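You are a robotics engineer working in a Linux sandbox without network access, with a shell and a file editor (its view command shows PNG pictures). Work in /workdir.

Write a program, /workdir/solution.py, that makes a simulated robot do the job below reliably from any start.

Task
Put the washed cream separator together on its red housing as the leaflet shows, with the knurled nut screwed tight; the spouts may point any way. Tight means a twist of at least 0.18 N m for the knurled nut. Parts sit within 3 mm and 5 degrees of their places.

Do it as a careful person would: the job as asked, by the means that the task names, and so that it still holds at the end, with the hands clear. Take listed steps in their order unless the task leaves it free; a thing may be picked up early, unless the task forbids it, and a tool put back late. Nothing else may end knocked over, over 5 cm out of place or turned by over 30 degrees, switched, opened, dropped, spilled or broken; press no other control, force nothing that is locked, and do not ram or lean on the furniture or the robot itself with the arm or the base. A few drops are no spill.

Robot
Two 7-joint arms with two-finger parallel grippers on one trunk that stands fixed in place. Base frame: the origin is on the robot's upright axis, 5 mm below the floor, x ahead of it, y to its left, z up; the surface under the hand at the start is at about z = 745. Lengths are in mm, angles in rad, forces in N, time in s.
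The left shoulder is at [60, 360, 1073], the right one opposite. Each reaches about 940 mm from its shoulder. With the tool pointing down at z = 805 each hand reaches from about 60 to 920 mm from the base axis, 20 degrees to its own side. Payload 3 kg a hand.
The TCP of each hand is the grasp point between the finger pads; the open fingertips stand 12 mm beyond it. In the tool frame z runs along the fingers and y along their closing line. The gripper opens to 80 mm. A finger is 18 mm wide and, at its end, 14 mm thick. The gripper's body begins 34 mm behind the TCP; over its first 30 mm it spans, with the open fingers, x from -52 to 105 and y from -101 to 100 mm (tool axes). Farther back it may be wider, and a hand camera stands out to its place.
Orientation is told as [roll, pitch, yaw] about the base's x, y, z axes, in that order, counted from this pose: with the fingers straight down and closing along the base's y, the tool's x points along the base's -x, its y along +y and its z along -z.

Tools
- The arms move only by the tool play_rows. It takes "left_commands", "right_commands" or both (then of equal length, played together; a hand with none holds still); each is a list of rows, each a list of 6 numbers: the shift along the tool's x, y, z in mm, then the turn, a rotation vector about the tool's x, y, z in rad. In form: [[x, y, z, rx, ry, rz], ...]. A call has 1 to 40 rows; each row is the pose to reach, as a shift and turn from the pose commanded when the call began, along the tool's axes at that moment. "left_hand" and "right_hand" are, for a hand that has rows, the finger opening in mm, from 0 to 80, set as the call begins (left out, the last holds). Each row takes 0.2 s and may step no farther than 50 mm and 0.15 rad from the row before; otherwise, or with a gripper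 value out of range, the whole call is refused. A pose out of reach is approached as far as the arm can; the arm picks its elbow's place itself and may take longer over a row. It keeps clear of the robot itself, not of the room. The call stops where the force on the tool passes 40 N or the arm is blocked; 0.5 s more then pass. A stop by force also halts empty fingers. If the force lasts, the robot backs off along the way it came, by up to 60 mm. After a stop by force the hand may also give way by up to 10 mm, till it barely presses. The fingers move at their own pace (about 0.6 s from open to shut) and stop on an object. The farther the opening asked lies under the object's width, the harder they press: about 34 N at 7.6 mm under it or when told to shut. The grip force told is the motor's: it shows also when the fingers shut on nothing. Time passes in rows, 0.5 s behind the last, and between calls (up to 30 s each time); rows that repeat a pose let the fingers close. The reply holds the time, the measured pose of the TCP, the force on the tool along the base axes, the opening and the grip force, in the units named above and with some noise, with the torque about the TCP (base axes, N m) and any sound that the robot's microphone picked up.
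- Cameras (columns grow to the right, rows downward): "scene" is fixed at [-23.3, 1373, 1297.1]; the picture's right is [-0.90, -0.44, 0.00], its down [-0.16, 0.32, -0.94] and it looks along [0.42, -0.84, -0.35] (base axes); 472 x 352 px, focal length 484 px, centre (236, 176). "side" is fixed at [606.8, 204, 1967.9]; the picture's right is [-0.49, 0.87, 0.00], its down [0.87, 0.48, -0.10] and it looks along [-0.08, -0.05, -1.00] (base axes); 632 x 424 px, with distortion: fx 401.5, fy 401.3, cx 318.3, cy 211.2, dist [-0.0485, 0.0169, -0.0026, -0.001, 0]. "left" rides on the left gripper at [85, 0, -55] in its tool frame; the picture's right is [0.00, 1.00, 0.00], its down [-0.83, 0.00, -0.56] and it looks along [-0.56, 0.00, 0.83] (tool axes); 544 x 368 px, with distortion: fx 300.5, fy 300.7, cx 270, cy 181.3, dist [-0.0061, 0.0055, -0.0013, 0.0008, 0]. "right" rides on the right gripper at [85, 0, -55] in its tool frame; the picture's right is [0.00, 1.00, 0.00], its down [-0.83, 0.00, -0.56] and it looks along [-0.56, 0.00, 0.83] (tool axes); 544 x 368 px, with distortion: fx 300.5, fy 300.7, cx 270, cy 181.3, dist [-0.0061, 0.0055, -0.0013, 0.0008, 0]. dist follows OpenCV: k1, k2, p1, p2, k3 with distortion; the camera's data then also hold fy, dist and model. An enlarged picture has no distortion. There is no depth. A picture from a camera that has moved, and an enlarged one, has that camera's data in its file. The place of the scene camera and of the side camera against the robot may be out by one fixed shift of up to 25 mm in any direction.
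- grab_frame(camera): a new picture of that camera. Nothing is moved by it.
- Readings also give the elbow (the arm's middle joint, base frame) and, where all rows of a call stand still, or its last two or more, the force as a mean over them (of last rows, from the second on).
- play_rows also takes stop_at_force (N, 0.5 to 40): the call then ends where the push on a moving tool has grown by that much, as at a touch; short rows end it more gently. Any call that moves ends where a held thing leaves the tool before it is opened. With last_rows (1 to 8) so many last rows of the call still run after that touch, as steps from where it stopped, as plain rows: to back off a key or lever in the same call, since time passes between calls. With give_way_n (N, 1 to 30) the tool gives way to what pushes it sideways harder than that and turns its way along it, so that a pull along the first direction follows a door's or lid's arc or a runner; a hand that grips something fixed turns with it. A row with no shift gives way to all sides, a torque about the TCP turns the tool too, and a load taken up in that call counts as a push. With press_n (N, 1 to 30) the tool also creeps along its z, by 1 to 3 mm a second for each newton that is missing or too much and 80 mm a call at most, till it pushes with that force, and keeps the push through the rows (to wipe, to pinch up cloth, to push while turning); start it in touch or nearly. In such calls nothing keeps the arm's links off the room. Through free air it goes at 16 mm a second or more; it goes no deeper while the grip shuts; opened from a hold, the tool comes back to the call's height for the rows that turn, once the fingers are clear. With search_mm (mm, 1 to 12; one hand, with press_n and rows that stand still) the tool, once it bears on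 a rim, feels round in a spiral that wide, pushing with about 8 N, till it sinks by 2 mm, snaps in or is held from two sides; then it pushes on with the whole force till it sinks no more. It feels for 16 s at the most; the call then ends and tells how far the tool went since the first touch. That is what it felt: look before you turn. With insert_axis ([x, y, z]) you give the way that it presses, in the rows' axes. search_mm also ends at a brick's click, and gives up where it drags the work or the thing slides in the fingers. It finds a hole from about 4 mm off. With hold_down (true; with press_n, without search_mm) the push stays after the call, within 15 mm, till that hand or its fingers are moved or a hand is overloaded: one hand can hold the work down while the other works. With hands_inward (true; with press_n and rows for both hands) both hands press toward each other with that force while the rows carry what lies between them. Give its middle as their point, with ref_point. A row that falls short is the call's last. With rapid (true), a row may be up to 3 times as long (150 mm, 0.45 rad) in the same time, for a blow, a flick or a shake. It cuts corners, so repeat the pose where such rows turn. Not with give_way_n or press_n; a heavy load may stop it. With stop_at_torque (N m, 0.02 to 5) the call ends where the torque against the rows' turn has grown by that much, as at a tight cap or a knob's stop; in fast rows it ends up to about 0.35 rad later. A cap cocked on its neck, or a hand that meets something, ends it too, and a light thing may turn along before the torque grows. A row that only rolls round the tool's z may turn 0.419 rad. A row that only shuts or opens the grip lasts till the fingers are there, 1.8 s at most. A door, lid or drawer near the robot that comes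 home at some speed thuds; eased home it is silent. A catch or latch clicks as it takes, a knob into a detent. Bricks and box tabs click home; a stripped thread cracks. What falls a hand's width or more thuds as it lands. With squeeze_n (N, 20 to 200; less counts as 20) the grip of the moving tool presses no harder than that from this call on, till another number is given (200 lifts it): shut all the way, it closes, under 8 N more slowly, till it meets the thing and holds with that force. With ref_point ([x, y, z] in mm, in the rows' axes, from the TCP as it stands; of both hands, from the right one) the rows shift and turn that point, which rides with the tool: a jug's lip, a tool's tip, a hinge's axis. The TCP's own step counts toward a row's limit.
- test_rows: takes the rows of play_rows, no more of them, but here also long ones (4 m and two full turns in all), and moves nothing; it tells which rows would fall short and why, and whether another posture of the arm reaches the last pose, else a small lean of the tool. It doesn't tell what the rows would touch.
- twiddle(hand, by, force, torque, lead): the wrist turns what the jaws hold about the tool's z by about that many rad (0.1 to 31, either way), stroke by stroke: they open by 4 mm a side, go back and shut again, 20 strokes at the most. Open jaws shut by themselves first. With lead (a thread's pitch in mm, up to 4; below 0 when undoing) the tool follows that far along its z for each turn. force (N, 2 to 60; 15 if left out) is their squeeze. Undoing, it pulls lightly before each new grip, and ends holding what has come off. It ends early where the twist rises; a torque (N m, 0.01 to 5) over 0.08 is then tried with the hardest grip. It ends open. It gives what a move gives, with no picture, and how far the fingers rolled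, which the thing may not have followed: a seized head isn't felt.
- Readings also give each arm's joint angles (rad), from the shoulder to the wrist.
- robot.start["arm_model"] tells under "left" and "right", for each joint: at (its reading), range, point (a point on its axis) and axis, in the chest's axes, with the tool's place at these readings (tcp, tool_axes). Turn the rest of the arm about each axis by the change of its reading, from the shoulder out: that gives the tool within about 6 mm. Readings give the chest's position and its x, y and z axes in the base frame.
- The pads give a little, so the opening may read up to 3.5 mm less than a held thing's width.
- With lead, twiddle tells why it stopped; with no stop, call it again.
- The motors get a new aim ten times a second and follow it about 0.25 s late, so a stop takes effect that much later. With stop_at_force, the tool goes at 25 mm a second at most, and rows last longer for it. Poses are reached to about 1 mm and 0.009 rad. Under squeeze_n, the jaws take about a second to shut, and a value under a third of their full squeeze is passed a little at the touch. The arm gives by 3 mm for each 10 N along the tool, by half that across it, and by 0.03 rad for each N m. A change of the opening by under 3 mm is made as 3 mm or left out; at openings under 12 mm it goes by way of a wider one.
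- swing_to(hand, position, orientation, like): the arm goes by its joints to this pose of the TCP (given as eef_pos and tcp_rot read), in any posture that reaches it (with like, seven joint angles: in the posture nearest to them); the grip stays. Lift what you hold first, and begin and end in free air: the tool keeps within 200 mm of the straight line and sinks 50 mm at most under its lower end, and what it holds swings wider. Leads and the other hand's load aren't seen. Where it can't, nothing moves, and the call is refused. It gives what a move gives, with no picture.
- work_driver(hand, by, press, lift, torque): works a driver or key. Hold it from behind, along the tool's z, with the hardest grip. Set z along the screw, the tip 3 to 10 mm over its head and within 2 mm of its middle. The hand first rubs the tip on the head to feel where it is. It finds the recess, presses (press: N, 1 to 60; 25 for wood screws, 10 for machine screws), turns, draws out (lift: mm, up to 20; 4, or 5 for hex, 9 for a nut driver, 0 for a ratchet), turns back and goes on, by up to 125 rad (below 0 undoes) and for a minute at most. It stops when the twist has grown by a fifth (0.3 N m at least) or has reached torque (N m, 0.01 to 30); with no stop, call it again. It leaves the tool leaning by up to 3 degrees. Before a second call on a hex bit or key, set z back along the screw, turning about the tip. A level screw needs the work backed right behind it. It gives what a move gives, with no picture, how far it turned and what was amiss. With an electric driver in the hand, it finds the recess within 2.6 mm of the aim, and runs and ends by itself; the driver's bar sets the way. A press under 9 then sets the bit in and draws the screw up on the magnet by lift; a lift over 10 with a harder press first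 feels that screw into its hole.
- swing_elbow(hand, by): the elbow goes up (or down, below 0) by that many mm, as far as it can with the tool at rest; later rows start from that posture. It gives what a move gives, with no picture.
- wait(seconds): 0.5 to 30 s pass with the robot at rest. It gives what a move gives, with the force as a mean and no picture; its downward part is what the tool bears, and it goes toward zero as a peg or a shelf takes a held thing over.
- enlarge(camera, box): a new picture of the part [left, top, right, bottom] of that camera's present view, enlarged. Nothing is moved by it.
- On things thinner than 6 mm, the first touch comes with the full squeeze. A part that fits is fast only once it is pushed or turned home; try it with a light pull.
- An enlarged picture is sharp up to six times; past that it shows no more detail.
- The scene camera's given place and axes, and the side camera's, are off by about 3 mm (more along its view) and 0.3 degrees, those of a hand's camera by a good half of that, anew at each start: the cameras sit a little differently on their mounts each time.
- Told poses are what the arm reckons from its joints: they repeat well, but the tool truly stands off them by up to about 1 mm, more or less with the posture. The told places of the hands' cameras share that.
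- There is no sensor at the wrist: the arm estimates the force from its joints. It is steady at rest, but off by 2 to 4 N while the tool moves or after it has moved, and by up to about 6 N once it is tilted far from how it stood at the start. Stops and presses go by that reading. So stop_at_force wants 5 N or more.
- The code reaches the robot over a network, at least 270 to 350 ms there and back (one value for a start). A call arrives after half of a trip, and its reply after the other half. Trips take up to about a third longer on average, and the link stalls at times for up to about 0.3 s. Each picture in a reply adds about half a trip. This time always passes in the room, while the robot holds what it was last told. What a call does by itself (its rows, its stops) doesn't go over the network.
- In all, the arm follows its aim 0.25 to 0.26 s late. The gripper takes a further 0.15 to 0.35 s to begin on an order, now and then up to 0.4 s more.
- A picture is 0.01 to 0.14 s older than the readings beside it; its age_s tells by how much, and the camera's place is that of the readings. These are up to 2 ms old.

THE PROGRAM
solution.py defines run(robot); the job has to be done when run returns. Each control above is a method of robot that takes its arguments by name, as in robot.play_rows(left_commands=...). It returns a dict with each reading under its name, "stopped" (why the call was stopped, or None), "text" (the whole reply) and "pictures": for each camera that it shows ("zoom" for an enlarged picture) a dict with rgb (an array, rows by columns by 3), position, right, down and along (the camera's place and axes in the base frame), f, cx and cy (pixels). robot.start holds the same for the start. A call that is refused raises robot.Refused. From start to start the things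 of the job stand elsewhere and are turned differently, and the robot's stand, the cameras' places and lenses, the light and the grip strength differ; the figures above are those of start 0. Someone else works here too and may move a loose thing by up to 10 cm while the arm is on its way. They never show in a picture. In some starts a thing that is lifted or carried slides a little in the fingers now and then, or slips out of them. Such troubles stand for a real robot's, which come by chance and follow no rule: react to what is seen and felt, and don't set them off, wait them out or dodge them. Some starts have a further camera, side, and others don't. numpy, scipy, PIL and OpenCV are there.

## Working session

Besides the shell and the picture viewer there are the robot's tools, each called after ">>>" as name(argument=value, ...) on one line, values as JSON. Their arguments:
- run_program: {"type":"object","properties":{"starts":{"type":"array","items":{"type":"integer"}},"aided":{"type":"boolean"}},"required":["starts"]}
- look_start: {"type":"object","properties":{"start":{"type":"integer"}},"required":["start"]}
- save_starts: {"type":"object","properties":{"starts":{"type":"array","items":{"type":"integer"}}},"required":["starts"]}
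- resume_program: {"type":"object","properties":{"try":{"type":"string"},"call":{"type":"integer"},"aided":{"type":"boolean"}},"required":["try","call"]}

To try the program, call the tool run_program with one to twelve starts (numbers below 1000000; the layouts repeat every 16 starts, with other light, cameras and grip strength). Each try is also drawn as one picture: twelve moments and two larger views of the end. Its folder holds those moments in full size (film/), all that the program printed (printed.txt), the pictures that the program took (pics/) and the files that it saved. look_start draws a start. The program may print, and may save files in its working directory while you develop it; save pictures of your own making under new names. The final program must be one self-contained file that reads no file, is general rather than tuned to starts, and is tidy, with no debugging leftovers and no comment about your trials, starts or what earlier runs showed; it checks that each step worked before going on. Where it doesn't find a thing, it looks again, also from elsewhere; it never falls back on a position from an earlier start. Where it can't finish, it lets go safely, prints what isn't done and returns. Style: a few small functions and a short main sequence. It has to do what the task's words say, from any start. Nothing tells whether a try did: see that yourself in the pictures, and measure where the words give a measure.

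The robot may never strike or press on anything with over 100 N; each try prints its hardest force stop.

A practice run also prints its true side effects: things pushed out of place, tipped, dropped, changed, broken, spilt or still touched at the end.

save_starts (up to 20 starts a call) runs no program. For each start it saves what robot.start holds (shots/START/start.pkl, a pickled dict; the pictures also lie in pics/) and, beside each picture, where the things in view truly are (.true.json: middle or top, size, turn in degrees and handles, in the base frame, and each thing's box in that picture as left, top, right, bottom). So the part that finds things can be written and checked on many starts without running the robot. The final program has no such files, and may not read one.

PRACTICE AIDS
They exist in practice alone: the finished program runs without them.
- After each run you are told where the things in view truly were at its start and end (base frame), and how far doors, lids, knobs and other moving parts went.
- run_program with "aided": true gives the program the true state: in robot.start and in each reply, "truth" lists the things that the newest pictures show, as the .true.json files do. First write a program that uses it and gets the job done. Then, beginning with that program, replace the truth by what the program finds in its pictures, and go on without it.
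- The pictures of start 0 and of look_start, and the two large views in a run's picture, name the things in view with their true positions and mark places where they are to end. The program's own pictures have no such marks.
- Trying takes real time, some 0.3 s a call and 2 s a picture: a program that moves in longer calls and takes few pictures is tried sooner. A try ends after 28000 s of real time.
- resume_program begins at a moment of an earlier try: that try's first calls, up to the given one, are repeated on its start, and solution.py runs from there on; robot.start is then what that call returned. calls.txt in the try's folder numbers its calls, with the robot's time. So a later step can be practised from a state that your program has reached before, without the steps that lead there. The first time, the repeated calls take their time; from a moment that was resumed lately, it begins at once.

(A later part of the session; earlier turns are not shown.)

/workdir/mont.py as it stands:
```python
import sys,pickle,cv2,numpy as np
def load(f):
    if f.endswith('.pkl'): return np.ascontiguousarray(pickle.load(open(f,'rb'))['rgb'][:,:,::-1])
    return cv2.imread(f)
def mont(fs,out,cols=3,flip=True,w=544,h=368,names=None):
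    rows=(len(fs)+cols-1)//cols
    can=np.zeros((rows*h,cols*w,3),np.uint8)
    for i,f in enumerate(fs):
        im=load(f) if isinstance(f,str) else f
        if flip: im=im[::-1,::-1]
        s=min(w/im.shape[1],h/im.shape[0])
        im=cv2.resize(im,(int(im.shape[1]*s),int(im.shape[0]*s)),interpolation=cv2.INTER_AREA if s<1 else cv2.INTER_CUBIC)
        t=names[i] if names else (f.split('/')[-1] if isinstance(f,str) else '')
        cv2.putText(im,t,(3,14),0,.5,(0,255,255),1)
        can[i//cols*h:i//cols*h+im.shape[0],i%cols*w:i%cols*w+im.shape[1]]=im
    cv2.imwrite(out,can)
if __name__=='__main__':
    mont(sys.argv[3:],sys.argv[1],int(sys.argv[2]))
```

```bash
cd /workdir && mkdir -p src && cat > src/a_parts.py <<'E'
"""Assemble the cream separator on its red housing, in the leaflet's order.

Every part is a solid of revolution. The hand cameras find it by fitting its circular
edges: on the table, again in the fingers, and once more on its seat.
Poses are 4 x 4 matrices in the base frame (mm); a part's origin is the middle of its foot.
"""
from dataclasses import dataclass
from functools import cached_property

import cv2
import numpy as np
from scipy.spatial.transform import Rotation

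RNG = np.random.default_rng(0)


# ---------------------------------------------------------------- the parts

@dataclass(eq=False)
class Part:
    name: str
    outline: list        # cross-section, as (radius, height)
    rims: list           # the circles that show as edges, as (radius, height)
    cord: float = 0.0    # radius of a round section about the rims

    @property
    def radius(self):
        return max(r for r, _ in self.outline)

    @property
    def height(self):
        return max(z for _, z in self.outline)

    @cached_property
    def section(self):
        """The outline, filled, at four cells to the mm."""
        cells = np.zeros((512, 512), np.uint8)
        cv2.fillPoly(cells, [np.round(np.array(self.outline) * 4).astype(np.int32)], 1)
        return cv2.erode(cells, np.ones((3, 3))) > 0

    def contains(self, points):
        r, z = np.hypot(points[..., 0], points[..., 1]), points[..., 2]
        return (z > 0.3) & self.section[tuple(np.clip(v * 4 + 0.5, 0, 511).astype(int) for v in (z, r))]


HOUSING = Part("housing", [(0, 0), (80, 0), (80, 30), (60, 85), (60, 115), (55, 115), (55, 85), (16, 85), (16, 93),
                           (5, 93), (5, 107), (3, 111), (0, 111)], [(60, 115), (55, 115), (16, 93), (3, 111)])
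BASE = Part("bowl base", [(0, 0), (38, 0), (38, 16), (37, 16), (35, 13), (35, 8), (24, 8), (13, 22), (10, 22),
                          (10, 66), (8, 68), (8, 84), (6.3, 86), (0, 86)], [(38, 16), (24, 8), (4.5, 86), (38, 0)])
RING = Part("rubber ring", [(29, 2.4), (31.5, 0), (34, 2.4), (31.5, 4.8)], [(31.4, 2.4)], cord=2.4)
DISC = Part("cone disc", [(26, 0), (27.7, 0.5), (16.1, 15.2), (14.6, 15.2), (14.6, 19), (10.8, 19), (10.8, 13.5),
                          (15, 13.5)], [(10.8, 19), (14.6, 19), (27.7, 0.5)])
NECKED = Part("necked disc", [(26, 0), (27.7, 0.5), (14.5, 16.5), (14.5, 33), (10.8, 33), (10.8, 14), (15, 14)],
              [(10.8, 33), (14.5, 33), (27.7, 0.5)])
HOOD = Part("bowl hood", [(31, 0), (34, 0), (34, 26), (19, 46), (19, 62), (8.7, 62), (8.7, 58), (16, 58), (16, 45),
                          (31, 25)], [(8.7, 62), (19, 62), (19, 46), (34, 26), (34, 0)])
NUT = Part("knurled nut", [(8.2, 0), (16, 0), (16, 12), (8.2, 12)], [(8.2, 12), (16, 12), (16.2, 0)])
SKIM = Part("skim milk spout", [(42, 0), (54, 0), (54, 7), (58, 7), (58, 37), (55, 37), (55, 10), (42, 10), (42, 21),
                                (33.7, 33), (31.3, 33), (39, 21)], [(58, 37), (55, 37), (31.3, 33), (58, 7)])
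CREAM = Part("cream spout", [(35, 0), (54, 0), (54, 7), (58, 7), (58, 45), (55, 45), (55, 10), (35, 10), (25.5, 24),
                             (23, 24), (32, 10)], [(58, 45), (55, 45), (23, 24), (58, 7)])
CHAMBER = Part("float chamber", [(5, 7), (51, 7), (51, 0), (54, 0), (54, 7), (58, 7), (58, 43), (55, 43), (55, 10),
                                 (32, 10), (32, 29), (29, 29), (29, 10), (5, 10)],
               [(58, 43), (55, 43), (32, 29), (29, 29), (58, 7)])
FLOAT = Part("float", [(0, 0), (24, 0), (26, 3), (26, 14), (22, 17), (7, 17), (7, 29), (0, 29)],
             [(26, 14), (7, 29), (26, 3)])
TANK = Part("milk tank", [(5, 7), (51, 7), (51, 0), (54, 0), (54, 7), (58, 7), (91, 35.5), (110, 115), (115.3, 115),
                          (115.3, 118), (107.3, 118), (88, 37), (55, 10), (5, 10)],
            [(115.3, 118), (107.3, 118), (5, 10)])


class Trouble(Exception):
    """A step did not work."""


# ---------------------------------------------------------------- poses

def pose(place=(0, 0, 0), turn=(0, 0, 0)):
    matrix = np.eye(4)
    matrix[:3, :3], matrix[:3, 3] = Rotation.from_rotvec(turn).as_matrix(), place
    return matrix


def apply(matrix, points):
    return np.asarray(points) @ matrix[:3, :3].T + matrix[:3, 3]


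def raised(matrix, by):
    return pose((0, 0, by)) @ matrix


def turn_of(matrix):
    return Rotation.from_matrix(matrix[:3, :3]).as_rotvec()


def tilt_of(matrix):
    return np.arccos(np.clip(matrix[2, 2], -1, 1))


def unit(vectors):
    return vectors / np.maximum(np.linalg.norm(vectors, axis=-1, keepdims=True), 1e-9)


def apart(a, b):
    """Level distance between two poses."""
    return np.hypot(*(a - b)[:2, 3])


inv = np.linalg.inv
DOWN = pose(turn=(0, np.pi, 0))


E
cat > src/b_view.py <<'E'
# ---------------------------------------------------------------- seeing

BINS = 8    # edge directions told apart


class View:
    """A hand camera's picture, with the distance to the nearest edge of each direction."""

    def __init__(self, picture, camera, tool, opening):
        self.rgb, self.f, self.middle = picture["rgb"], picture["f"], (picture["cx"], picture["cy"])
        self.camera, self.tool, self.opening = camera, tool, opening

    def project(self, points):
        local = apply(inv(self.camera), points)
        return local[..., :2] / np.maximum(local[..., 2:], 1) * self.f + self.middle

    def sample(self, image, points):
        pixels = np.round(self.project(points)).astype(int)
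        return image[np.clip(pixels[..., 1], 0, len(image) - 1), np.clip(pixels[..., 0], 0, image.shape[1] - 1)]

    @cached_property
    def free(self):
        """Where the picture shows the room: not its border, not the fingers."""
        mask = np.zeros(self.rgb.shape[:2], np.uint8)
        mask[3:-3, 3:-3] = 1
        for block in ([(0, 12.5), (14.5, 12.5), (0, -6.5), (15.5, -6.5)], [(7, -5), (16, -5), (17, -34), (36, -34)]):
            for sign in (-1, 1):
                corners = [(x, sign * (self.opening / 2 + y - 0.5), z) for y, z in block for x in (-10, 10)]
                pixels = self.project(apply(self.tool, corners)).astype(np.int32)
                cv2.fillConvexPoly(mask, cv2.convexHull(pixels), 0)
        return mask > 0

    @cached_property
    def gaps(self):
        smooth = cv2.GaussianBlur(np.sqrt(self.rgb.astype(np.float32) + 6), (0, 0), 0.8 if self.f < 450 else 1.2)
        dx, dy = (cv2.Sobel(smooth, cv2.CV_32F, *order) * 100 for order in ((1, 0), (0, 1)))
        channel = np.argmax(dx ** 2 + dy ** 2, axis=2)[..., None]
        dx, dy = (np.take_along_axis(d, channel, 2)[..., 0] for d in (dx, dy))
        grain = max(np.percentile(np.hypot(dx, dy), 40), 12)
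        edges = cv2.Canny(dx.astype(np.int16), dy.astype(np.int16), 2 * grain, 4 * grain, L2gradient=True) > 0
        angle = 2 * np.arctan2(dy, dx)
        along = [edges & (np.cos(angle - 2 * np.pi * i / BINS) > 0.72) for i in range(BINS)]
        return np.vstack([cv2.distanceTransform((~m).astype(np.uint8), cv2.DIST_L2, 5) for m in along])

    def directions(self, points, tangents):
        step = self.project(points + tangents) - self.project(points)
        return np.round(np.arctan2(step[..., 0], -step[..., 1]) * BINS / np.pi) % BINS

    def misses(self, points, directions):
        """Pixels from each of the points (poses x points x 3) to an edge that runs its way."""
        rows, columns = self.rgb.shape[:2]
        pixels = self.project(points).astype(np.float32)
        inside = np.clip(pixels, 0, np.float32([columns - 1, rows - 1]))
        stacked = (inside[..., 1] + directions * rows).astype(np.float32)
        return cv2.remap(self.gaps, inside[..., 0], stacked, cv2.INTER_LINEAR) + np.abs(pixels - inside).sum(-1)

    def scale(self, point):
        """Pixels to the mm at a point."""
        return self.f / max(apply(inv(self.camera), point)[2], 30)


def hidden(view, points, bodies):
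    """Which points lie behind the fingers, behind one of the (part, pose) bodies or out of the picture."""
    rays = points[:, None] + unit(view.camera[:3, 3] - points)[:, None] * np.arange(1, 200, 1.0)[:, None]
    behind = [part.contains(apply(inv(at), rays)).any(1) for part, at in bodies]
    return np.any([~view.sample(view.free, points)] + behind, axis=0)


def rim_points(view, part, at, others=(), count=72):
    """The points of a part's rims that the view shows and their tangents, in the part's frame."""
    angle = np.linspace(0, 2 * np.pi, count, endpoint=False)
    outward = np.column_stack([np.cos(angle), np.sin(angle), 0 * angle])
    points = np.vstack([outward * r + (0, 0, z) for r, z in part.rims])
    tangents = np.tile(np.cross((0, 0, 1), outward), (len(part.rims), 1))
    if part.cord:
        aside = part.cord * unit(np.cross(tangents, points - (inv(at) @ view.camera)[:3, 3]))
        points, tangents = np.vstack([points + aside, points - aside]), np.vstack([tangents, tangents])
    shown = ~hidden(view, apply(at, points), [(part, at), *others])
    return points[shown], tangents[shown]


def align(view, points, tangents, at, spread, pivot, draws):
    """The pose near `at` that lays the points on the picture's edges (cross-entropy search).

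    `spread` tells how far it may shift along and turn about its own axes, the turns about `pivot`.
    """
    directions = view.directions(apply(at, points), tangents @ at[:3, :3].T)
    scale, arms = view.scale(apply(at, points.mean(0))), points - pivot
    mean, covariance, reach = np.zeros(6), np.eye(6), max(3, 0.6 * scale * max(spread))
    for count in [draws] + [300] * 13:
        trials = RNG.multivariate_normal(mean, covariance, count)
        steps = trials * spread
        moved = arms @ Rotation.from_rotvec(steps[:, 3:]).as_matrix().transpose(0, 2, 1) + steps[:, None, :3]
        misses = view.misses(apply(at, moved + pivot), directions)
        cost = np.minimum(misses, reach).mean(1) + 0.01 * (trials ** 2).sum(1)
        best = trials[np.argsort(cost)[:30]]
        covariance = 0.8 * (best - mean).T @ (best - mean) / len(best) + 0.1 * covariance
        mean, reach = best.mean(0), max(2.5, 0.7 * reach)
    return at @ pose(pivot + (mean * spread)[:3], (mean * spread)[3:]) @ pose(-pivot)


def support(view, points, tangents, at):
    """The share of the points that lie on an edge of the picture."""
    if len(points) < 20:
        return 0.0
    placed = apply(at, points)
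    misses = view.misses(placed[None], view.directions(placed, tangents @ at[:3, :3].T))
    return float(np.mean(misses < max(1.2, 0.4 * view.scale(placed.mean(0)))))


def fit(view, part, at, spread, others=(), pivot=None, tries=3):
    """The pose of a part that is expected near `at`, and how well the picture supports it (0 to 1)."""
    pivot = np.array((0, 0, part.height) if pivot is None else pivot, float)
    results = [(at, 0.0)]
    for _ in range(tries):
        found = at
        for narrow, draws in ((spread, 2000), (np.minimum(spread, (1.5, 1.5, 1.5, 0.03, 0.03, 0)), 300)):
            points, tangents = rim_points(view, part, found, others)
            if len(points) >= 20:
                found = align(view, points, tangents, found, np.array(narrow), pivot, draws)
        results.append((found, support(view, *rim_points(view, part, found, others), found)))
        if results[-1][1] > 0.9:
            break
    return max(results, key=lambda result: result[1])


def pad_edges(opening):
    """Points and tangents of the edges of the black finger pads, in the tool frame."""
    lines = [((8.8, 9.45, -4), (8.8, 9.45, 8)), ((-6, 8.2, -5.6), (7, 8.2, -5.6)), ((-8.7, 2, -5.6), (-8.7, 7, -5.6))]
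    ends = np.array([(np.add(line, (0, opening / 2, 0))) * (1, sign, 1) for line in lines for sign in (-1, 1)])
    points = np.vstack([np.linspace(a, b, 20) for a, b in ends])
    return points, np.repeat(unit(ends[:, 1] - ends[:, 0]), 20, axis=0)


E
cat > dev.py <<'E'
import glob,pickle,time,json,sys
exec(''.join(open(f).read() for f in sorted(glob.glob('/workdir/src/[a-y]_*.py'))))
from mont import mont
np.set_printoptions(precision=2,suppress=True,linewidth=200)
_a=np.array([-85,0,125])/np.hypot(85,125); MR=np.column_stack([[0,1,0],np.cross(_a,[0,1,0]),_a])
TOLD={'left':[84.5,.5,-54.9],'right':[85.1,-.1,-55.65]}
def mkview(p,side,opening,err=np.eye(4)):
    cam=pose(p['position'],Rotation.from_matrix(np.column_stack([p['right'],p['down'],p['along']])).as_rotvec())
    mount=pose(TOLD[side],Rotation.from_matrix(MR).as_rotvec()); tool=cam@inv(mount)
    return View(p,tool@err@mount,tool,opening)
def draw(view,ptsets,gamma=.7):
    im=np.ascontiguousarray((255*(view.rgb[:,:,::-1]/255)**gamma).astype(np.uint8))
    for pts,col in zip(ptsets,[(0,0,255),(0,255,0),(255,0,255),(255,255,0)]*20):
        for u in view.project(pts): cv2.circle(im,tuple(int(v) for v in np.round(u*8)),8,col,-1,cv2.LINE_AA,3)
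    return im
E
cat > t1.py <<'E'
from dev import *
import os
res={'left':[],'right':[]}
for s in sorted(map(int,os.listdir('shots'))):
    d=pickle.load(open(f'shots/{s}/start.pkl','rb'))
    for side in res:
        v=mkview(d['pictures'][side],side,d[side+'_opening']); P,T=pad_edges(v.opening)
        t=time.time();o=align(v,P,T,np.eye(4),np.array([2.5,2.5,2.5,0,0,0]),np.zeros(3),2000)
        res[side].append(np.r_[o[:3,3],support(v,P,T,o)])
for side in res: print(side,np.mean(res[side],0),np.std(res[side],0),time.time()-t)
for s in (0,1,2,3,8,14,15):
    V=pickle.load(open(f'runs/006_start{s}/views.pkl','rb'))
    for ids in ((0,1,2,6,7),(3,4,5,8,9)):
        out=[]
        for i in ids:
            v=mkview(V[i],V[i]['side'],V[i]['opening']); P,T=pad_edges(v.opening)
            o=align(v,P,T,np.eye(4),np.array([2.5,2.5,2.5,0,0,0]),np.zeros(3),2000); out.append(np.r_[o[:3,3],support(v,P,T,o)])
        print(s,*out)
E
python3 t1.py
```

```text
left [ 0.  0. -0.  0.] [0. 0. 0. 0.] 0.06273961067199707
right [0. 0. 0. 0.] [0. 0. 0. 0.] 0.06301617622375488
0 [-0.97 -3.18  2.05  0.49] [0. 0. 0. 0.] [0. 0. 0. 0.] [-4.09  7.75  0.73  0.42] [-0. -0.  0.  0.]
0 [ 1.18  1.33 -0.9   0.53] [ 0. -0.  0.  0.] [0. 0. 0. 0.] [-0.  0.  0.  0.] [-0.  0. -0.  0.]
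1 [-10.72   4.54   2.75   0.17] [ 0. -0.  0.  0.] [-0.  0. -0.  0.] [0. 0. 0. 0.] [ 0. -0.  0.  0.]
1 [-2.81  1.33  1.41  0.17] [ 0. -0. -0.  0.] [ 0. -0. -0.  0.] [-0.  0. -0.  0.] [0. 0. 0. 0.]
2 [-4.92  5.76  0.05  0.47] [-0. -0.  0.  0.] [-0. -0.  0.  0.] [ 7.24 -4.04 -2.32  0.26] [-0. -0. -0.  0.]
2 [ 1.01  0.17 -0.38  0.16] [ 0. -0.  0.  0.] [ 0. -0. -0.  0.] [ 5.02  0.15 -1.83  0.24] [ 0.  0. -0.  0.]
3 [-1.59  4.29 -0.5   0.33] [ 0.  0. -0.  0.] [-0. -0.  0.  0.] [-0. -0.  0.  0.] [-0.  0. -0.  0.]
3 [-2.86  1.15  2.72  0.36] [-0.  0. -0.  0.] [ 0. -0.  0.  0.] [ 5.69 -1.98 -2.32  0.26] [ 0. -0.  0.  0.]
8 [ 4.23  2.64 -2.13  0.13] [0. 0. 0. 0.] [-0. -0. -0.  0.] [-0. -0. -0.  0.] [-0. -0. -0.  0.]
8 [ 0.44 -4.93 -1.25  0.33] [-0. -0. -0.  0.] [-0.  0. -0.  0.] [ 0. -0.  0.  0.] [-0. -0. -0.  0.]
14 [0. 0. 0. 0.] [0. 0. 0. 0.] [ 0. -0. -0.  0.] [ 0.  0. -0.  0.] [-0. -0. -0.  0.]
14 [ 6.09  0.01 -2.26  0.17] [ 0. -0.  0.  0.] [ 0.  0. -0.  0.] [ 0.  0. -0.  0.] [ 0. -0. -0.  0.]
15 [-7.51 -1.82  3.37  0.25] [ 0. -0. -0.  0.] [-0. -0. -0.  0.] [-2.09 10.74  0.12  0.17] [-0. -0. -0.  0.]
15 [-3.29 -9.27 -0.81  0.29] [-0. -0.  0.  0.] [-0. -0.  0.  0.] [-13.07  -0.13   4.9    0.44] [0. 0. 0. 0.]
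```

```bash
cd /workdir && sed -i 's/align(v,P,T,np.eye(4),/align(v,P,T,v.tool,/; s/o\[:3,3\]/(inv(v.tool)@o)[:3,3]/' t1.py && python3 t1.py
```

```text
left [-0.68  0.22  1.11  0.99] [1.39 1.14 1.44 0.04] 0.05868363380432129
right [ 0.08 -0.22 -0.24  0.99] [1.55 1.03 1.62 0.03] 0.058983564376831055
0 [-1.08  2.49 -1.15  0.99] [-1.99  1.87 -0.93  0.5 ] [-0.34  1.91 -1.68  0.5 ] [-1.38  2.4  -0.98  1.  ] [-1.25  2.45 -1.26  1.  ]
0 [ 0.34  0.26 -1.4   1.  ] [-1.23 -0.86 -0.76  0.5 ] [-0.54  0.95 -1.04  0.5 ] [-0.03  0.13 -0.9   0.99] [ 0.27  0.17 -1.46  1.  ]
1 [-1.63  2.37  0.68  1.  ] [-2.67  1.66  0.91  0.5 ] [-0.55  1.7   0.09  0.5 ] [-2.1   2.34  0.94  0.94] [-1.62  2.36  0.49  1.  ]
1 [-0.56  0.47  0.69  1.  ] [-2.24 -0.62  1.48  0.5 ] [-1.34  1.03  0.99  0.5 ] [-0.91  0.35  1.15  0.99] [-0.71  0.41  0.71  1.  ]
2 [-0.93 -0.44  3.19  1.  ] [-1.58 -0.85  3.11  0.5 ] [-2.87  0.74  4.02  0.5 ] [-1.26 -0.51  3.39  1.  ] [-1.13 -0.46  2.97  1.  ]
2 [ 1.21  0.15 -2.16  1.  ] [-0.31 -0.89 -1.65  0.5 ] [-0.17  1.31 -1.33  0.5 ] [ 0.8   0.08 -1.64  0.99] [ 1.25  0.12 -2.23  1.  ]
3 [-2.22 -0.09 -0.25  1.  ] [-3.4  -0.9   0.09  0.5 ] [ 1.03 -2.14 -2.78  0.5 ] [-2.71 -0.12  0.    0.93] [-2.42 -0.08 -0.35  1.  ]
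3 [-3.07  1.72  1.33  1.  ] [-5.17  0.53  2.21  0.5 ] [-1.37  0.55  0.19  0.5 ] [-3.68  1.65  1.66  1.  ] [-3.44  1.69  1.31  1.  ]
8 [-2.5   2.    1.78  1.  ] [-3.71  1.13  2.29  0.5 ] [-4.72  3.5   2.81  0.5 ] [-3.32  1.92  2.23  1.  ] [-2.75  1.95  1.8   1.  ]
8 [-4.37  0.46  3.35  0.98] [-5.79 -0.37  3.71  0.5 ] [-5.3   1.02  3.54  0.5 ] [-4.82  0.42  3.59  1.  ] [-4.63  0.45  3.15  1.  ]
14 [-0.53  0.35 -0.51  1.  ] [-1.99 -0.64 -0.14  0.5 ] [-2.34  1.6   0.03  0.5 ] [-1.    0.4  -0.27  1.  ] [-0.61  0.46 -0.82  1.  ]
14 [-0.85 -1.06 -0.47  1.  ] [-2.82 -2.27  0.25  0.5 ] [-1.54 -0.58 -0.43  0.5 ] [-0.83 -1.13 -0.48  1.  ] [-0.62 -1.07 -0.9   1.  ]
15 [-0.38 -0.03  1.92  1.  ] [-1.19 -0.68  2.17  0.5 ] [-2.07  1.05  2.53  0.5 ] [-0.77 -0.04  2.14  1.  ] [-0.4   0.03  1.71  1.  ]
15 [0.92 1.05 0.85 0.99] [-0.91 -0.19  1.8   0.5 ] [-0.14  1.8   1.26  0.5 ] [0.7  1.01 1.23 0.99] [1.   1.03 0.74 1.  ]
```

```bash
cd /workdir && cat > src/c_hand.py <<'E'
# ---------------------------------------------------------------- a hand

def camera_pose(picture):
    axes = np.column_stack([picture[axis] for axis in ("right", "down", "along")])
    return pose(picture["position"], Rotation.from_matrix(axes).as_rotvec())


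class Hand:
    def __init__(self, robot, side):
        self.robot, self.side, self.sign = robot, side, 1 if side == "left" else -1
        self.reply, self.picture = robot.start, robot.start["pictures"][side]
        self.shoulder = np.add(robot.start["chest position"], robot.start["arm_model"][side]["point"][0])
        self.aim = self.pose
        self.told_mount = self.mount = inv(self.pose) @ camera_pose(self.picture)

    def reading(self, name):
        return np.array(self.reply[f"{self.side}_{name}"], float)

    @property
    def pose(self):
        return pose(self.reading("eef_pos"), Rotation.from_euler("xyz", self.reading("tcp_rot")).as_rotvec()) @ DOWN

    @property
    def opening(self):
        return float(self.reading("opening"))

    def play(self, poses, opening=None, **options):
        """One call of rows through these poses. Tells whether it ran without a stop."""
        changes = [inv(self.aim) @ goal for goal in poses]
        options[f"{self.side}_commands"] = [[*map(float, c[:3, 3]), *map(float, turn_of(c))] for c in changes]
        if opening is not None:
            options[f"{self.side}_hand"] = float(np.clip(opening, 0, 80))
        self.reply = self.robot.play_rows(**options)
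        yielded = self.reply["stopped"] or "press_n" in options or "give_way_n" in options
        self.aim = self.pose if yielded or not self.is_at(poses[-1]) else poses[-1]
        return not self.reply["stopped"]

    def is_at(self, goal):
        error = inv(self.pose) @ goal
        return np.linalg.norm(error[:3, 3]) < 4 and np.linalg.norm(turn_of(error)) < 0.04

    def move(self, *goals, step=45, **options):
        """Straight lines through the goals, each eased in and out. Tells whether they ran without a stop."""
        poses = []
        for start, goal in zip((self.aim, *goals), goals):
            change = inv(start) @ goal
            shift, turn = change[:3, 3], turn_of(change)
            count = int(np.ceil(max(np.linalg.norm(shift) / step, np.linalg.norm(turn) / 0.14, 1e-6)))
            shares = [1.0] if count == 1 else np.append(np.arange(count) + 0.5, count) / count
            poses += [start @ pose(shift * share, turn * share) for share in shares]
        return all(self.play(poses[i:i + 22], **options) for i in range(0, len(poses), 22))

    def settle(self, goal):
        """Go to a pose and take out the error that friction leaves."""
        self.move(goal, step=15)
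        for _ in range(3):
            error = goal[:3, 3] - self.pose[:3, 3]
            if np.abs(error).max() < 0.35:
                break
            self.play([pose(0.7 * error) @ self.aim] * 2)

    def grip(self, opening, squeeze=200):
        self.play([self.aim] * 5, opening, squeeze_n=squeeze)

    def look(self, points=None):
        """A picture, enlarged on the points if some are given."""
        size = np.array(self.picture["rgb"].shape[1::-1])
        low, high = np.zeros(2), size
        if points is not None:
            pixels = np.clip(View(self.picture, self.pose @ self.mount, self.pose, 0).project(points), 0, size)
            span = size * np.clip((np.ptp(pixels, axis=0) / size).max(), 0.2, 1)
            low = np.clip((pixels.min(0) + pixels.max(0) - span) / 2, 0, size - span)
            high = low + span
        picture = self.robot.enlarge(camera=self.side, box=[int(v) for v in (*low, *high)])["pictures"]["zoom"]
        tool = camera_pose(picture) @ inv(self.told_mount)
        return View(picture, tool @ self.mount, tool, self.opening)

    def look_at(self, *bodies, margin=10):
        around = [(np.cos(a), np.sin(a)) for a in np.arange(12) * np.pi / 6]
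        return self.look(np.vstack([apply(at, [((r + margin) * c, (r + margin) * s, z + dz) for r, z in part.rims
                                               for c, s in around for dz in (-4, 4)]) for part, at in bodies]))

    def calibrate(self):
        """Find how the camera truly sits on its mount, from where it sees the finger pads."""
        self.grip(40)
        points, tangents = pad_edges(self.opening)
        for _ in range(3):
            view = self.look(apply(self.pose, points * 1.3))
            seen = align(view, points, tangents, view.tool, np.array((2.5, 2.5, 2.5, 0, 0, 0)), np.zeros(3), 4000)
            if support(view, points, tangents, seen) > 0.6:
                self.mount = inv(seen) @ view.camera
                return
        raise Trouble(f"the {self.side} camera does not show its fingers")


E
cat > exp_common.py <<'E'
import pickle
np.set_printoptions(precision=2,suppress=True,linewidth=200)
LOG=open('log.txt','w')
def log(*a): print(*a,file=LOG,flush=True)
NV=[0]
def keep(view,name,bodies):
    NV[0]+=1
    pickle.dump(dict(pic=dict(rgb=view.rgb,f=view.f,cx=view.middle[0],cy=view.middle[1]),camera=view.camera,tool=view.tool,opening=view.opening,bodies=[(p.name,a) for p,a in bodies]),open(f'v{NV[0]:03d}_{name}.pkl','wb'))
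def show(T): return f'{T[:3,3]} ax {np.degrees(T[:2,2])}'
def see(h,part,at,spread,name,others=(),margin=10,**k):
    v=h.look_at((part,at),margin=margin); T,q=fit(v,part,at,spread,others,**k); keep(v,name,[(part,T)])
    log(NV[0],name,part.name,show(T),'d',(T-at)[:3,3],'q %.2f'%q,'t',h.reply['time_s']); return T,v
def state(h,tag): log('  ',tag,h.pose[:3,3],'F',h.reading('contact_force'),'M',h.reading('ft_torque'),'op',h.opening,h.reading('finger_force'),h.reply['stopped'],'t',h.reply['time_s'],[(k,v) for k,v in h.reply.items() if not k.startswith(('left','right','chest','text','time','stopped','truth','pict'))])
def tru(h,name): log('   truth',[(t['centre'],t['tilt'],t['foot_top_z'],t['size'],t['yaw']) for t in h.robot.wait(seconds=.5)['truth'] if t['name']==name])
def tool_at(at,yaw,r,z,c,lean=0,slant=0):
    return pose(at[:3,3],(0,0,yaw))@pose((0,r,z),(-np.sign(r)*slant,0,0))@pose(turn=(0,-lean,0))@DOWN@pose((0,0,-c))
def over(T,z): T=T.copy(); T[2,3]=max(z,T[2,3]); return T
def xpick(h,part,xy,z0,yaw,r,z,c,op,lean=0,slant=0,squeeze=200,close=0,up=45,Z=1000):
    at=pose((*xy,z0)); g=lambda:tool_at(at,yaw,r,z,c,lean,slant)
    h.move(over(h.aim,Z),over(g(),Z),raised(g(),up),opening=op)
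    at,v=see(h,part,at,(4,4,2,0,0,0),'table')
    h.settle(raised(g(),part.height-z+12-c+3)); h.move(g(),step=5,stop_at_force=8); state(h,'down')
    if not h.reply['stopped']: h.settle(g())
    log('   err',(h.pose-g())[:3,3]); G=inv(h.pose)@at
    h.grip(close,squeeze); state(h,'grip'); h.move(raised(h.aim,30),step=15); state(h,'lift')
    T,v=see(h,part,h.pose@G,(2,2,2,.08,.08,0),'held',pivot=inv(G)[:3,3]); tru(h,part.name)
    return inv(v.tool)@T
def xplace(h,part,G,seat,hover,stop,op,Z=1000,below=(),release=True):
    yaw=lambda:pose(turn=(0,0,turn_of(h.pose@G)[2]))
    g=lambda up:raised(seat,up)@yaw()@inv(G)
    h.move(over(h.aim,Z),over(g(hover),Z),g(hover),step=35)
    T,v=see(h,part,h.pose@G,(2,2,2,.08,.08,0),'hover',pivot=inv(G)[:3,3]); G=inv(v.tool)@T
    h.settle(g(hover)); state(h,'hover')
    h.move(raised(h.aim,stop-hover),step=5,stop_at_force=8); state(h,'down'); log('   part at',(h.pose@G-seat)[:3,3]); tru(h,part.name)
    if not release: return G
    h.grip(op); h.move(raised(h.aim,max(50,hover)),step=20)
    T,v=see(h,part,seat,(2,2,4,.05,.05,0),'placed',below); tru(h,part.name)
    return T
E
cat > mk.sh <<'E'
cat src/[a-y]_*.py "$@" > solution.py
E
cat > exp1.py <<'E'
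def run(robot):
    L,R=Hand(robot,'left'),Hand(robot,'right')
    park={L:pose((400,420,1050))@DOWN,R:pose((400,-330,1050))@DOWN}
    for h in (L,R): h.move(park[h]); h.calibrate(); log((h.mount-h.told_mount)[:3,3])
    H={}
    for h in (R,L):
        h.move(pose((540,189,1000))@DOWN,pose((540,189,940))@DOWN)
        H[h],v=see(h,HOUSING,pose((552,189,745)),(3,3,3,0,0,0),'housing')
        if h is R: h.move(raised(h.aim,60),park[R])
    pickle.dump({h.side:(H[h],h.mount,h.told_mount) for h in H},open('state.pkl','wb'))
    G=xpick(L,BASE,(355,213),745,0,0,55,3,45)
    xplace(L,BASE,G,raised(H[L],93),28,-3,45)
    G=xpick(L,RING,(713,275),757,0,31.4,2.4,8,20)
    xplace(L,RING,G,raised(H[L],101),90,34,14,below=[(BASE,raised(H[L],93))])
    L.move(park[L])
    for i,xy in enumerate([(417,93),(365,-117),(359,-216),(545,-368)]):
        G=xpick(R,DISC,xy,745,0,0,17.5,10.5,50)
        xplace(R,DISC,G,raised(H[R],102+4*i),85-4*i,max(20-4*i,-3),45,below=[(BASE,raised(H[R],93))])
    G=xpick(R,NECKED,(374,-8),745,0,0,26,5,50)
    xplace(R,NECKED,G,raised(H[R],118),68,-5,45,below=[(BASE,raised(H[R],93))])
    R.move(park[R])
    G=xpick(L,HOOD,(348,665),745,0,0,54,6,60)
    xplace(L,HOOD,G,raised(H[L],105),82,-4,55,Z=1020,below=[(BASE,raised(H[L],93)),(HOUSING,H[L])])
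    L.move(park[L])
E
sh mk.sh exp_common.py exp1.py
cat > sv.py <<'E'
from dev import *
BY={p.name:p for p in globals().copy().values() if isinstance(p,Part)}
def lv(f):
    d=pickle.load(open(f,'rb')); return View(d['pic'],d['camera'],d['tool'],d['opening']),[(BY[n],a) for n,a in d['bodies']]
if __name__=='__main__':
    run=sys.argv[1]; fs=[f for pat in sys.argv[2:] for f in sorted(glob.glob(f'runs/{run}/v*{pat}*.pkl'))]
    ims=[]
    for f in fs:
        v,b=lv(f); ims.append(draw(v,[apply(a,rim_points(v,p,a,count=36)[0]) for p,a in b]))
    big=len(fs)<=6
    mont(ims,'pics/m1.png',3 if big else 4,names=[f.split('/',1)[-1] for f in fs],w=544 if big else 400,h=368 if big else 272)
E
```

```text
(no output)
```

>>> run_program(starts=[0], aided=true)

```text
start 0: the program ran to its end; ended at 377 s after 211 calls; force stops 0; side effects: none; picture: runs/007_start0/film.png
truly, at the start (base frame, mm): bowl base middle [355.0, 213.0, 788.0], turned -92.0 degrees; rubber ring middle [713.0, 275.0, 759.0], turned -90.0 degrees; cone disc middle [417.0, 93.0, 754.0], turned 5.0 degrees; cone disc middle [545.0, -368.0, 754.0], turned 120.0 degrees; cone disc middle [365.0, -117.0, 754.0], turned -76.0 degrees; cone disc middle [359.0, -216.0, 754.0], turned -20.0 degrees; necked disc middle [374.0, -8.0, 761.0], turned 154.0 degrees; bowl hood middle [348.0, 665.0, 776.0], turned 97.0 degrees; skim milk spout middle [646.0, -44.0, 763.0], turned -87.0 degrees; cream spout middle [540.0, -139.0, 767.0], turned 94.0 degrees; float chamber middle [441.0, 362.0, 766.0], turned -64.0 degrees; float middle [455.0, 516.0, 759.0], turned 28.0 degrees; milk tank middle [715.0, 556.0, 804.0], turned 108.0 degrees; knurled nut middle [544.0, 51.0, 751.0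], turned -90.0 degrees; leaflet middle [856.0, -161.0, 877.0], turned -96.0 degrees; ring rest middle [713.0, 275.0, 751.0], turned 0.0 degrees
truly, at the end (base frame, mm): bowl base middle [552.0, 190.0, 881.0], turned -92.0 degrees; rubber ring middle [552.0, 190.0, 846.0], turned -100.0 degrees; cone disc middle [551.0, 190.0, 856.0], turned 6.0 degrees; cone disc middle [609.0, -385.0, 754.0], turned 119.0 degrees; cone disc middle [552.0, 190.0, 862.0], turned -75.0 degrees; cone disc middle [551.0, 190.0, 868.0], turned -19.0 degrees; necked disc middle [552.0, 190.0, 881.0], turned 154.0 degrees; bowl hood middle [552.0, 190.0, 879.0], turned 102.0 degrees; skim milk spout middle [646.0, -44.0, 763.0], turned -87.0 degrees; cream spout middle [540.0, -139.0, 767.0], turned 94.0 degrees; float chamber middle [441.0, 362.0, 766.0], turned -64.0 degrees; float middle [455.0, 516.0, 759.0], turned 28.0 degrees; milk tank middle [715.0, 556.0, 804.0], turned 108.0 degrees; knurled nut middle [544.0, 51.0, 751.0], turned -90.0 degrees
```

```bash
cd /workdir; sed 's/ M \[[^]]*\]//; s/ None t/ t/; s/ \[\]$//; s/  */ /g' runs/007_start0/log.txt | grep -v -e '^ err' -e '^ lift' -e '^ hover' | grep -v 'truth.*57.0, 57.0, 19' | cut -c1-170; python3 sv.py 007_start0 '00[2-9]' '01[0-4]' '02[3489]' '03[1-4]'
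```

```text
[ 0.96 -2.41 1.31]
[-0.46 -0.29 1.61]
1 housing housing [551.33 190.25 744.41] ax [0. 0.] d [-0.67 1.25 -0.59] q 0.94 t 14.4
2 housing housing [552. 189.11 744.33] ax [0. 0.] d [-0. 0.11 -0.67] q 0.93 t 22.8
3 table bowl base [354.97 212.97 745.32] ax [0. 0.] d [-0.03 -0.03 0.32] q 0.63 t 27.4
 down [355.2 212.7 803.8] F [-0.5 0.4 0.9] op 45.1 0.0 t 32.4
 grip [354.4 213.3 803.6] F [-0.4 0.4 1.2] op 19.6 33.9 t 39.8
4 held bowl base [355.22 213.02 772.63] ax [ 0.3 -0.03] d [ 0.45 0.15 -2.59] q 0.68 t 41.4
 truth [([355.0, 213.0, 818.0], 0, [775.0, 861.0], [76.0, 76.0, 86.0], -92.0)]
5 hover bowl base [551.9 188.66 865.13] ax [-0.2 0.35] d [0.01 0.37 0.12] q 0.77 t 48.0
 down [551.7 189. 896.7] F [ 1.5 -1.4 0.5] op 19.6 33.7 t 56.4
 part at [ 0.49 -0.14 -1.5 ]
 truth [([551.0, 190.0, 881.0], 0, [838.0, 924.0], [76.0, 76.0, 86.0], -92.0)]
6 placed bowl base [550.95 189.17 836.41] ax [1.35 0.11] d [-1.04 0.06 -0.92] q 0.88 t 62.8
 truth [([551.0, 190.0, 881.0], 0, [838.0, 924.0], [76.0, 76.0, 86.0], -92.0)]
7 table rubber ring [713.48 273.75 756.54] ax [0. 0.] d [ 0.48 -1.25 -0.46] q 1.00 t 69.1
 down [713.9 304.9 769.1] F [-1.8 0.3 4.2] op 19.6 0.1 t 76.9
 grip [714.1 303.6 769. ] F [-1.2 -3. 9.7] op 5.4 34.1 t 84.3
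8 held rubber ring [712.34 274.88 781.48] ax [0.78 2.37] d [0.56 0.85 1.31] q 0.97 t 85.8
 truth [([712.0, 275.0, 784.0], 2, [780.0, 787.0], [68.0, 68.0, 4.0], -90.0)]
9 hover rubber ring [551.86 189.57 934.74] ax [0.19 0.2 ] d [ 0.38 0.12 -0.3 ] q 1.00 t 92.5
 down [551.9 219.1 892.4] F [-0.1 -1.2 0.1] op 4.9 34.2 t 101.7
 part at [ 0.35 -0.03 34.04]
 truth [([552.0, 190.0, 882.0], 1, [879.0, 884.0], [68.0, 68.0, 4.0], -101.0)]
10 placed rubber ring [552.35 189.81 842.82] ax [0.45 1.09] d [ 0.35 0.7 -2.52] q 1.00 t 107.5
 truth [([552.0, 190.0, 846.0], 0, [844.0, 848.0], [68.0, 68.0, 4.0], -100.0)]
11 table cone disc [416.47 94.03 743.92] ax [0. 0.] d [-0.53 1.03 -1.08] q 0.97 t 116.7
 down [416.7 93.5 771.6] F [ 0.6 -1.1 1.2] op 50.0 0.0 t 122.0
 grip [416.2 94.6 772.4] F [ 1.6 -0.4 2.4] op 28.1 33.5 t 129.3
12 held cone disc [415.9 93.39 774.39] ax [ 0.11 -0. ] d [-0.57 0.56 0.57] q 0.99 t 130.8
13 hover cone disc [551.43 190.23 931.46] ax [-0.16 -0.22] d [-0.45 0.27 0.6 ] q 0.97 t 137.0
 down [551.7 190.2 894.2] F [-0.8 -2.3 1.3] op 28.1 34.0 t 142.7
 part at [ 0.22 -0.05 20.16]
14 placed cone disc [551.57 190.86 846.36] ax [-0.23 -0.02] d [ 0.24 0.6 -0.06] q 0.88 t 148.7
15 table cone disc [ 365.62 -116.15 744.07] ax [0. 0.] d [ 0.62 0.85 -0.93] q 0.89 t 155.1
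 down [ 365.5 -116.5 771.8] F [-0.4 -0.7 1.1] op 50.0 0.0 t 160.7
 grip [ 365.7 -115.9 772.6] F [-0.1 -2.4 0.2] op 27.5 33.3 t 168.2
16 held cone disc [ 364.18 -116.19 774.31] ax [ 0.08 -0.08] d [-1.84 0.65 0.74] q 0.99 t 169.7
17 hover cone disc [551.36 190.12 931.17] ax [-0.35 -0.04] d [ 0.14 0.01 -0.03] q 0.96 t 177.0
 down [552.5 190.7 893.7] F [ 0.8 -2. 0.6] op 27.5 34.1 t 184.0
 part at [ 0.01 0.21 15.54]
18 placed cone disc [551.62 190.4 852.31] ax [0.04 0.05] d [0.29 0.15 1.89] q 0.90 t 189.6
19 table cone disc [ 359.42 -215.6 743.94] ax [0. 0.] d [ 0.42 0.4 -1.06] q 0.93 t 196.6
 down [ 359.5 -216. 771.7] F [ 0.1 -0.1 0.6] op 49.6 0.1 t 204.3
 grip [ 359.3 -216. 772.2] F [-0.1 -2. 1.9] op 27.7 33.8 t 211.8
20 held cone disc [ 358.45 -215.36 774.52] ax [0.1 0.21] d [-0.67 -0.53 0.18] q 0.99 t 213.4
21 hover cone disc [551.24 189.94 930.58] ax [-0.41 -0.34] d [-0.14 -0.06 0.12] q 0.95 t 222.2
 down [551.7 191. 894.4] F [-0.1 -0.8 0. ] op 27.7 34.2 t 231.9
 part at [-0.14 0.71 12.45]
22 placed cone disc [551.79 190.54 858.38] ax [-0.05 0.08] d [0.46 0.29 3.97] q 0.86 t 237.5
23 table cone disc [ 551.87 -372.67 746.37] ax [0. 0.] d [ 6.87 -4.67 1.37] q 0.07 t 245.0
 down [ 551.5 -372.6 774. ] F [ 0.1 -2.1 0.8] op 49.6 0.1 t 249.3
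 grip [ 551.6 -372.7 774.2] F [ 0. -2.2 0.8] op 0.0 26.7 t 252.9
24 held cone disc [ 562.38 -370.4 779.82] ax [-10.59 -0.2 ] d [10.46 2.47 3.75] q 0.24 t 254.4
25 hover cone disc [544.44 190.04 929.11] ax [3.14 0.51] d [-6.6 0.06 -1.55] q 0.30 t 264.1
 down [551. 188. 937.] F [-0.3 -2.1 0.5] op 0.0 26.1 stopped in row 7 (right hand): the force on the tool changed by as much as was asked; the commanded pose now lies on 
 part at [ 0.59 0.43 51.07]
26 placed cone disc [551.86 190.27 858.19] ax [0.11 0.01] d [ 0.53 0.02 -0.22] q 0.85 t 278.0
27 table necked disc [373.58 -6.89 744.61] ax [0. 0.] d [-0.42 1.11 -0.39] q 0.98 t 284.4
 down [374. -7.3 775.8] F [ 0. -0.6 0.5] op 50.0 0.0 t 291.4
 grip [373.6 -6.5 775.9] F [ 0.8 -0.4 0. ] op 28.7 33.7 t 298.6
28 held necked disc [373.18 -6.68 774.43] ax [ 0.09 -0.12] d [-0.5 0.25 0.22] q 0.96 t 300.1
 truth [([374.0, -7.0, 791.0], 0, [774.0, 807.0], [57.0, 57.0, 33.0], 154.0)]
29 hover necked disc [550.87 189.99 929.79] ax [ 0.54 -0.29] d [-0.31 -0.24 -0.34] q 0.88 t 307.0
 down [551.5 190.4 896. ] F [-0.1 -1.4 0.9] op 28.7 33.7 stopped in row 16 (right hand): the force on the tool changed by as much as was asked; the commanded pose now lie
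 part at [ 0.29 -0.09 2.39]
 truth [([552.0, 190.0, 881.0], 1, [865.0, 898.0], [57.0, 57.0, 33.0], 154.0)]
30 placed necked disc [551.36 190.37 864.76] ax [-0.24 0.06] d [0.02 0.12 2.35] q 0.92 t 322.7
 truth [([552.0, 190.0, 881.0], 0, [865.0, 898.0], [57.0, 57.0, 33.0], 154.0)]
31 table bowl hood [349.78 664.67 743.92] ax [0. 0.] d [ 1.78 -0.33 -1.08] q 0.99 t 333.0
 down [347.7 665. 803.4] F [ 0.1 -0.4 0.6] op 60.2 0.0 t 339.7
 grip [349.8 664.8 803.5] F [1. 0.1 0.9] op 37.4 34.4 t 347.2
32 held bowl hood [349.47 664.86 774.52] ax [0.06 0.13] d [-0.51 0.09 0.8 ] q 0.98 t 348.8
 truth [([348.0, 665.0, 806.0], 0, [775.0, 837.0], [68.0, 68.0, 62.0], 97.0)]
33 hover bowl hood [552.16 190.28 930.2 ] ax [0.17 0.08] d [-0.08 0.21 -0.42] q 0.99 t 357.5
 down [552.5 189.4 906.8] F [ 0.1 -0.1 6.2] op 37.1 34.1 t 365.7
 part at [ 0.26 0.32 -1.38]
 truth [([552.0, 190.0, 879.0], 0, [848.0, 911.0], [68.0, 68.0, 62.0], 102.0)]
34 placed bowl hood [552.44 189.57 846.81] ax [-0.16 0.04] d [ 0.44 0.46 -2.53] q 0.98 t 371.9
 truth [([552.0, 190.0, 879.0], 0, [848.0, 910.0], [68.0, 68.0, 62.0], 102.0)]
```

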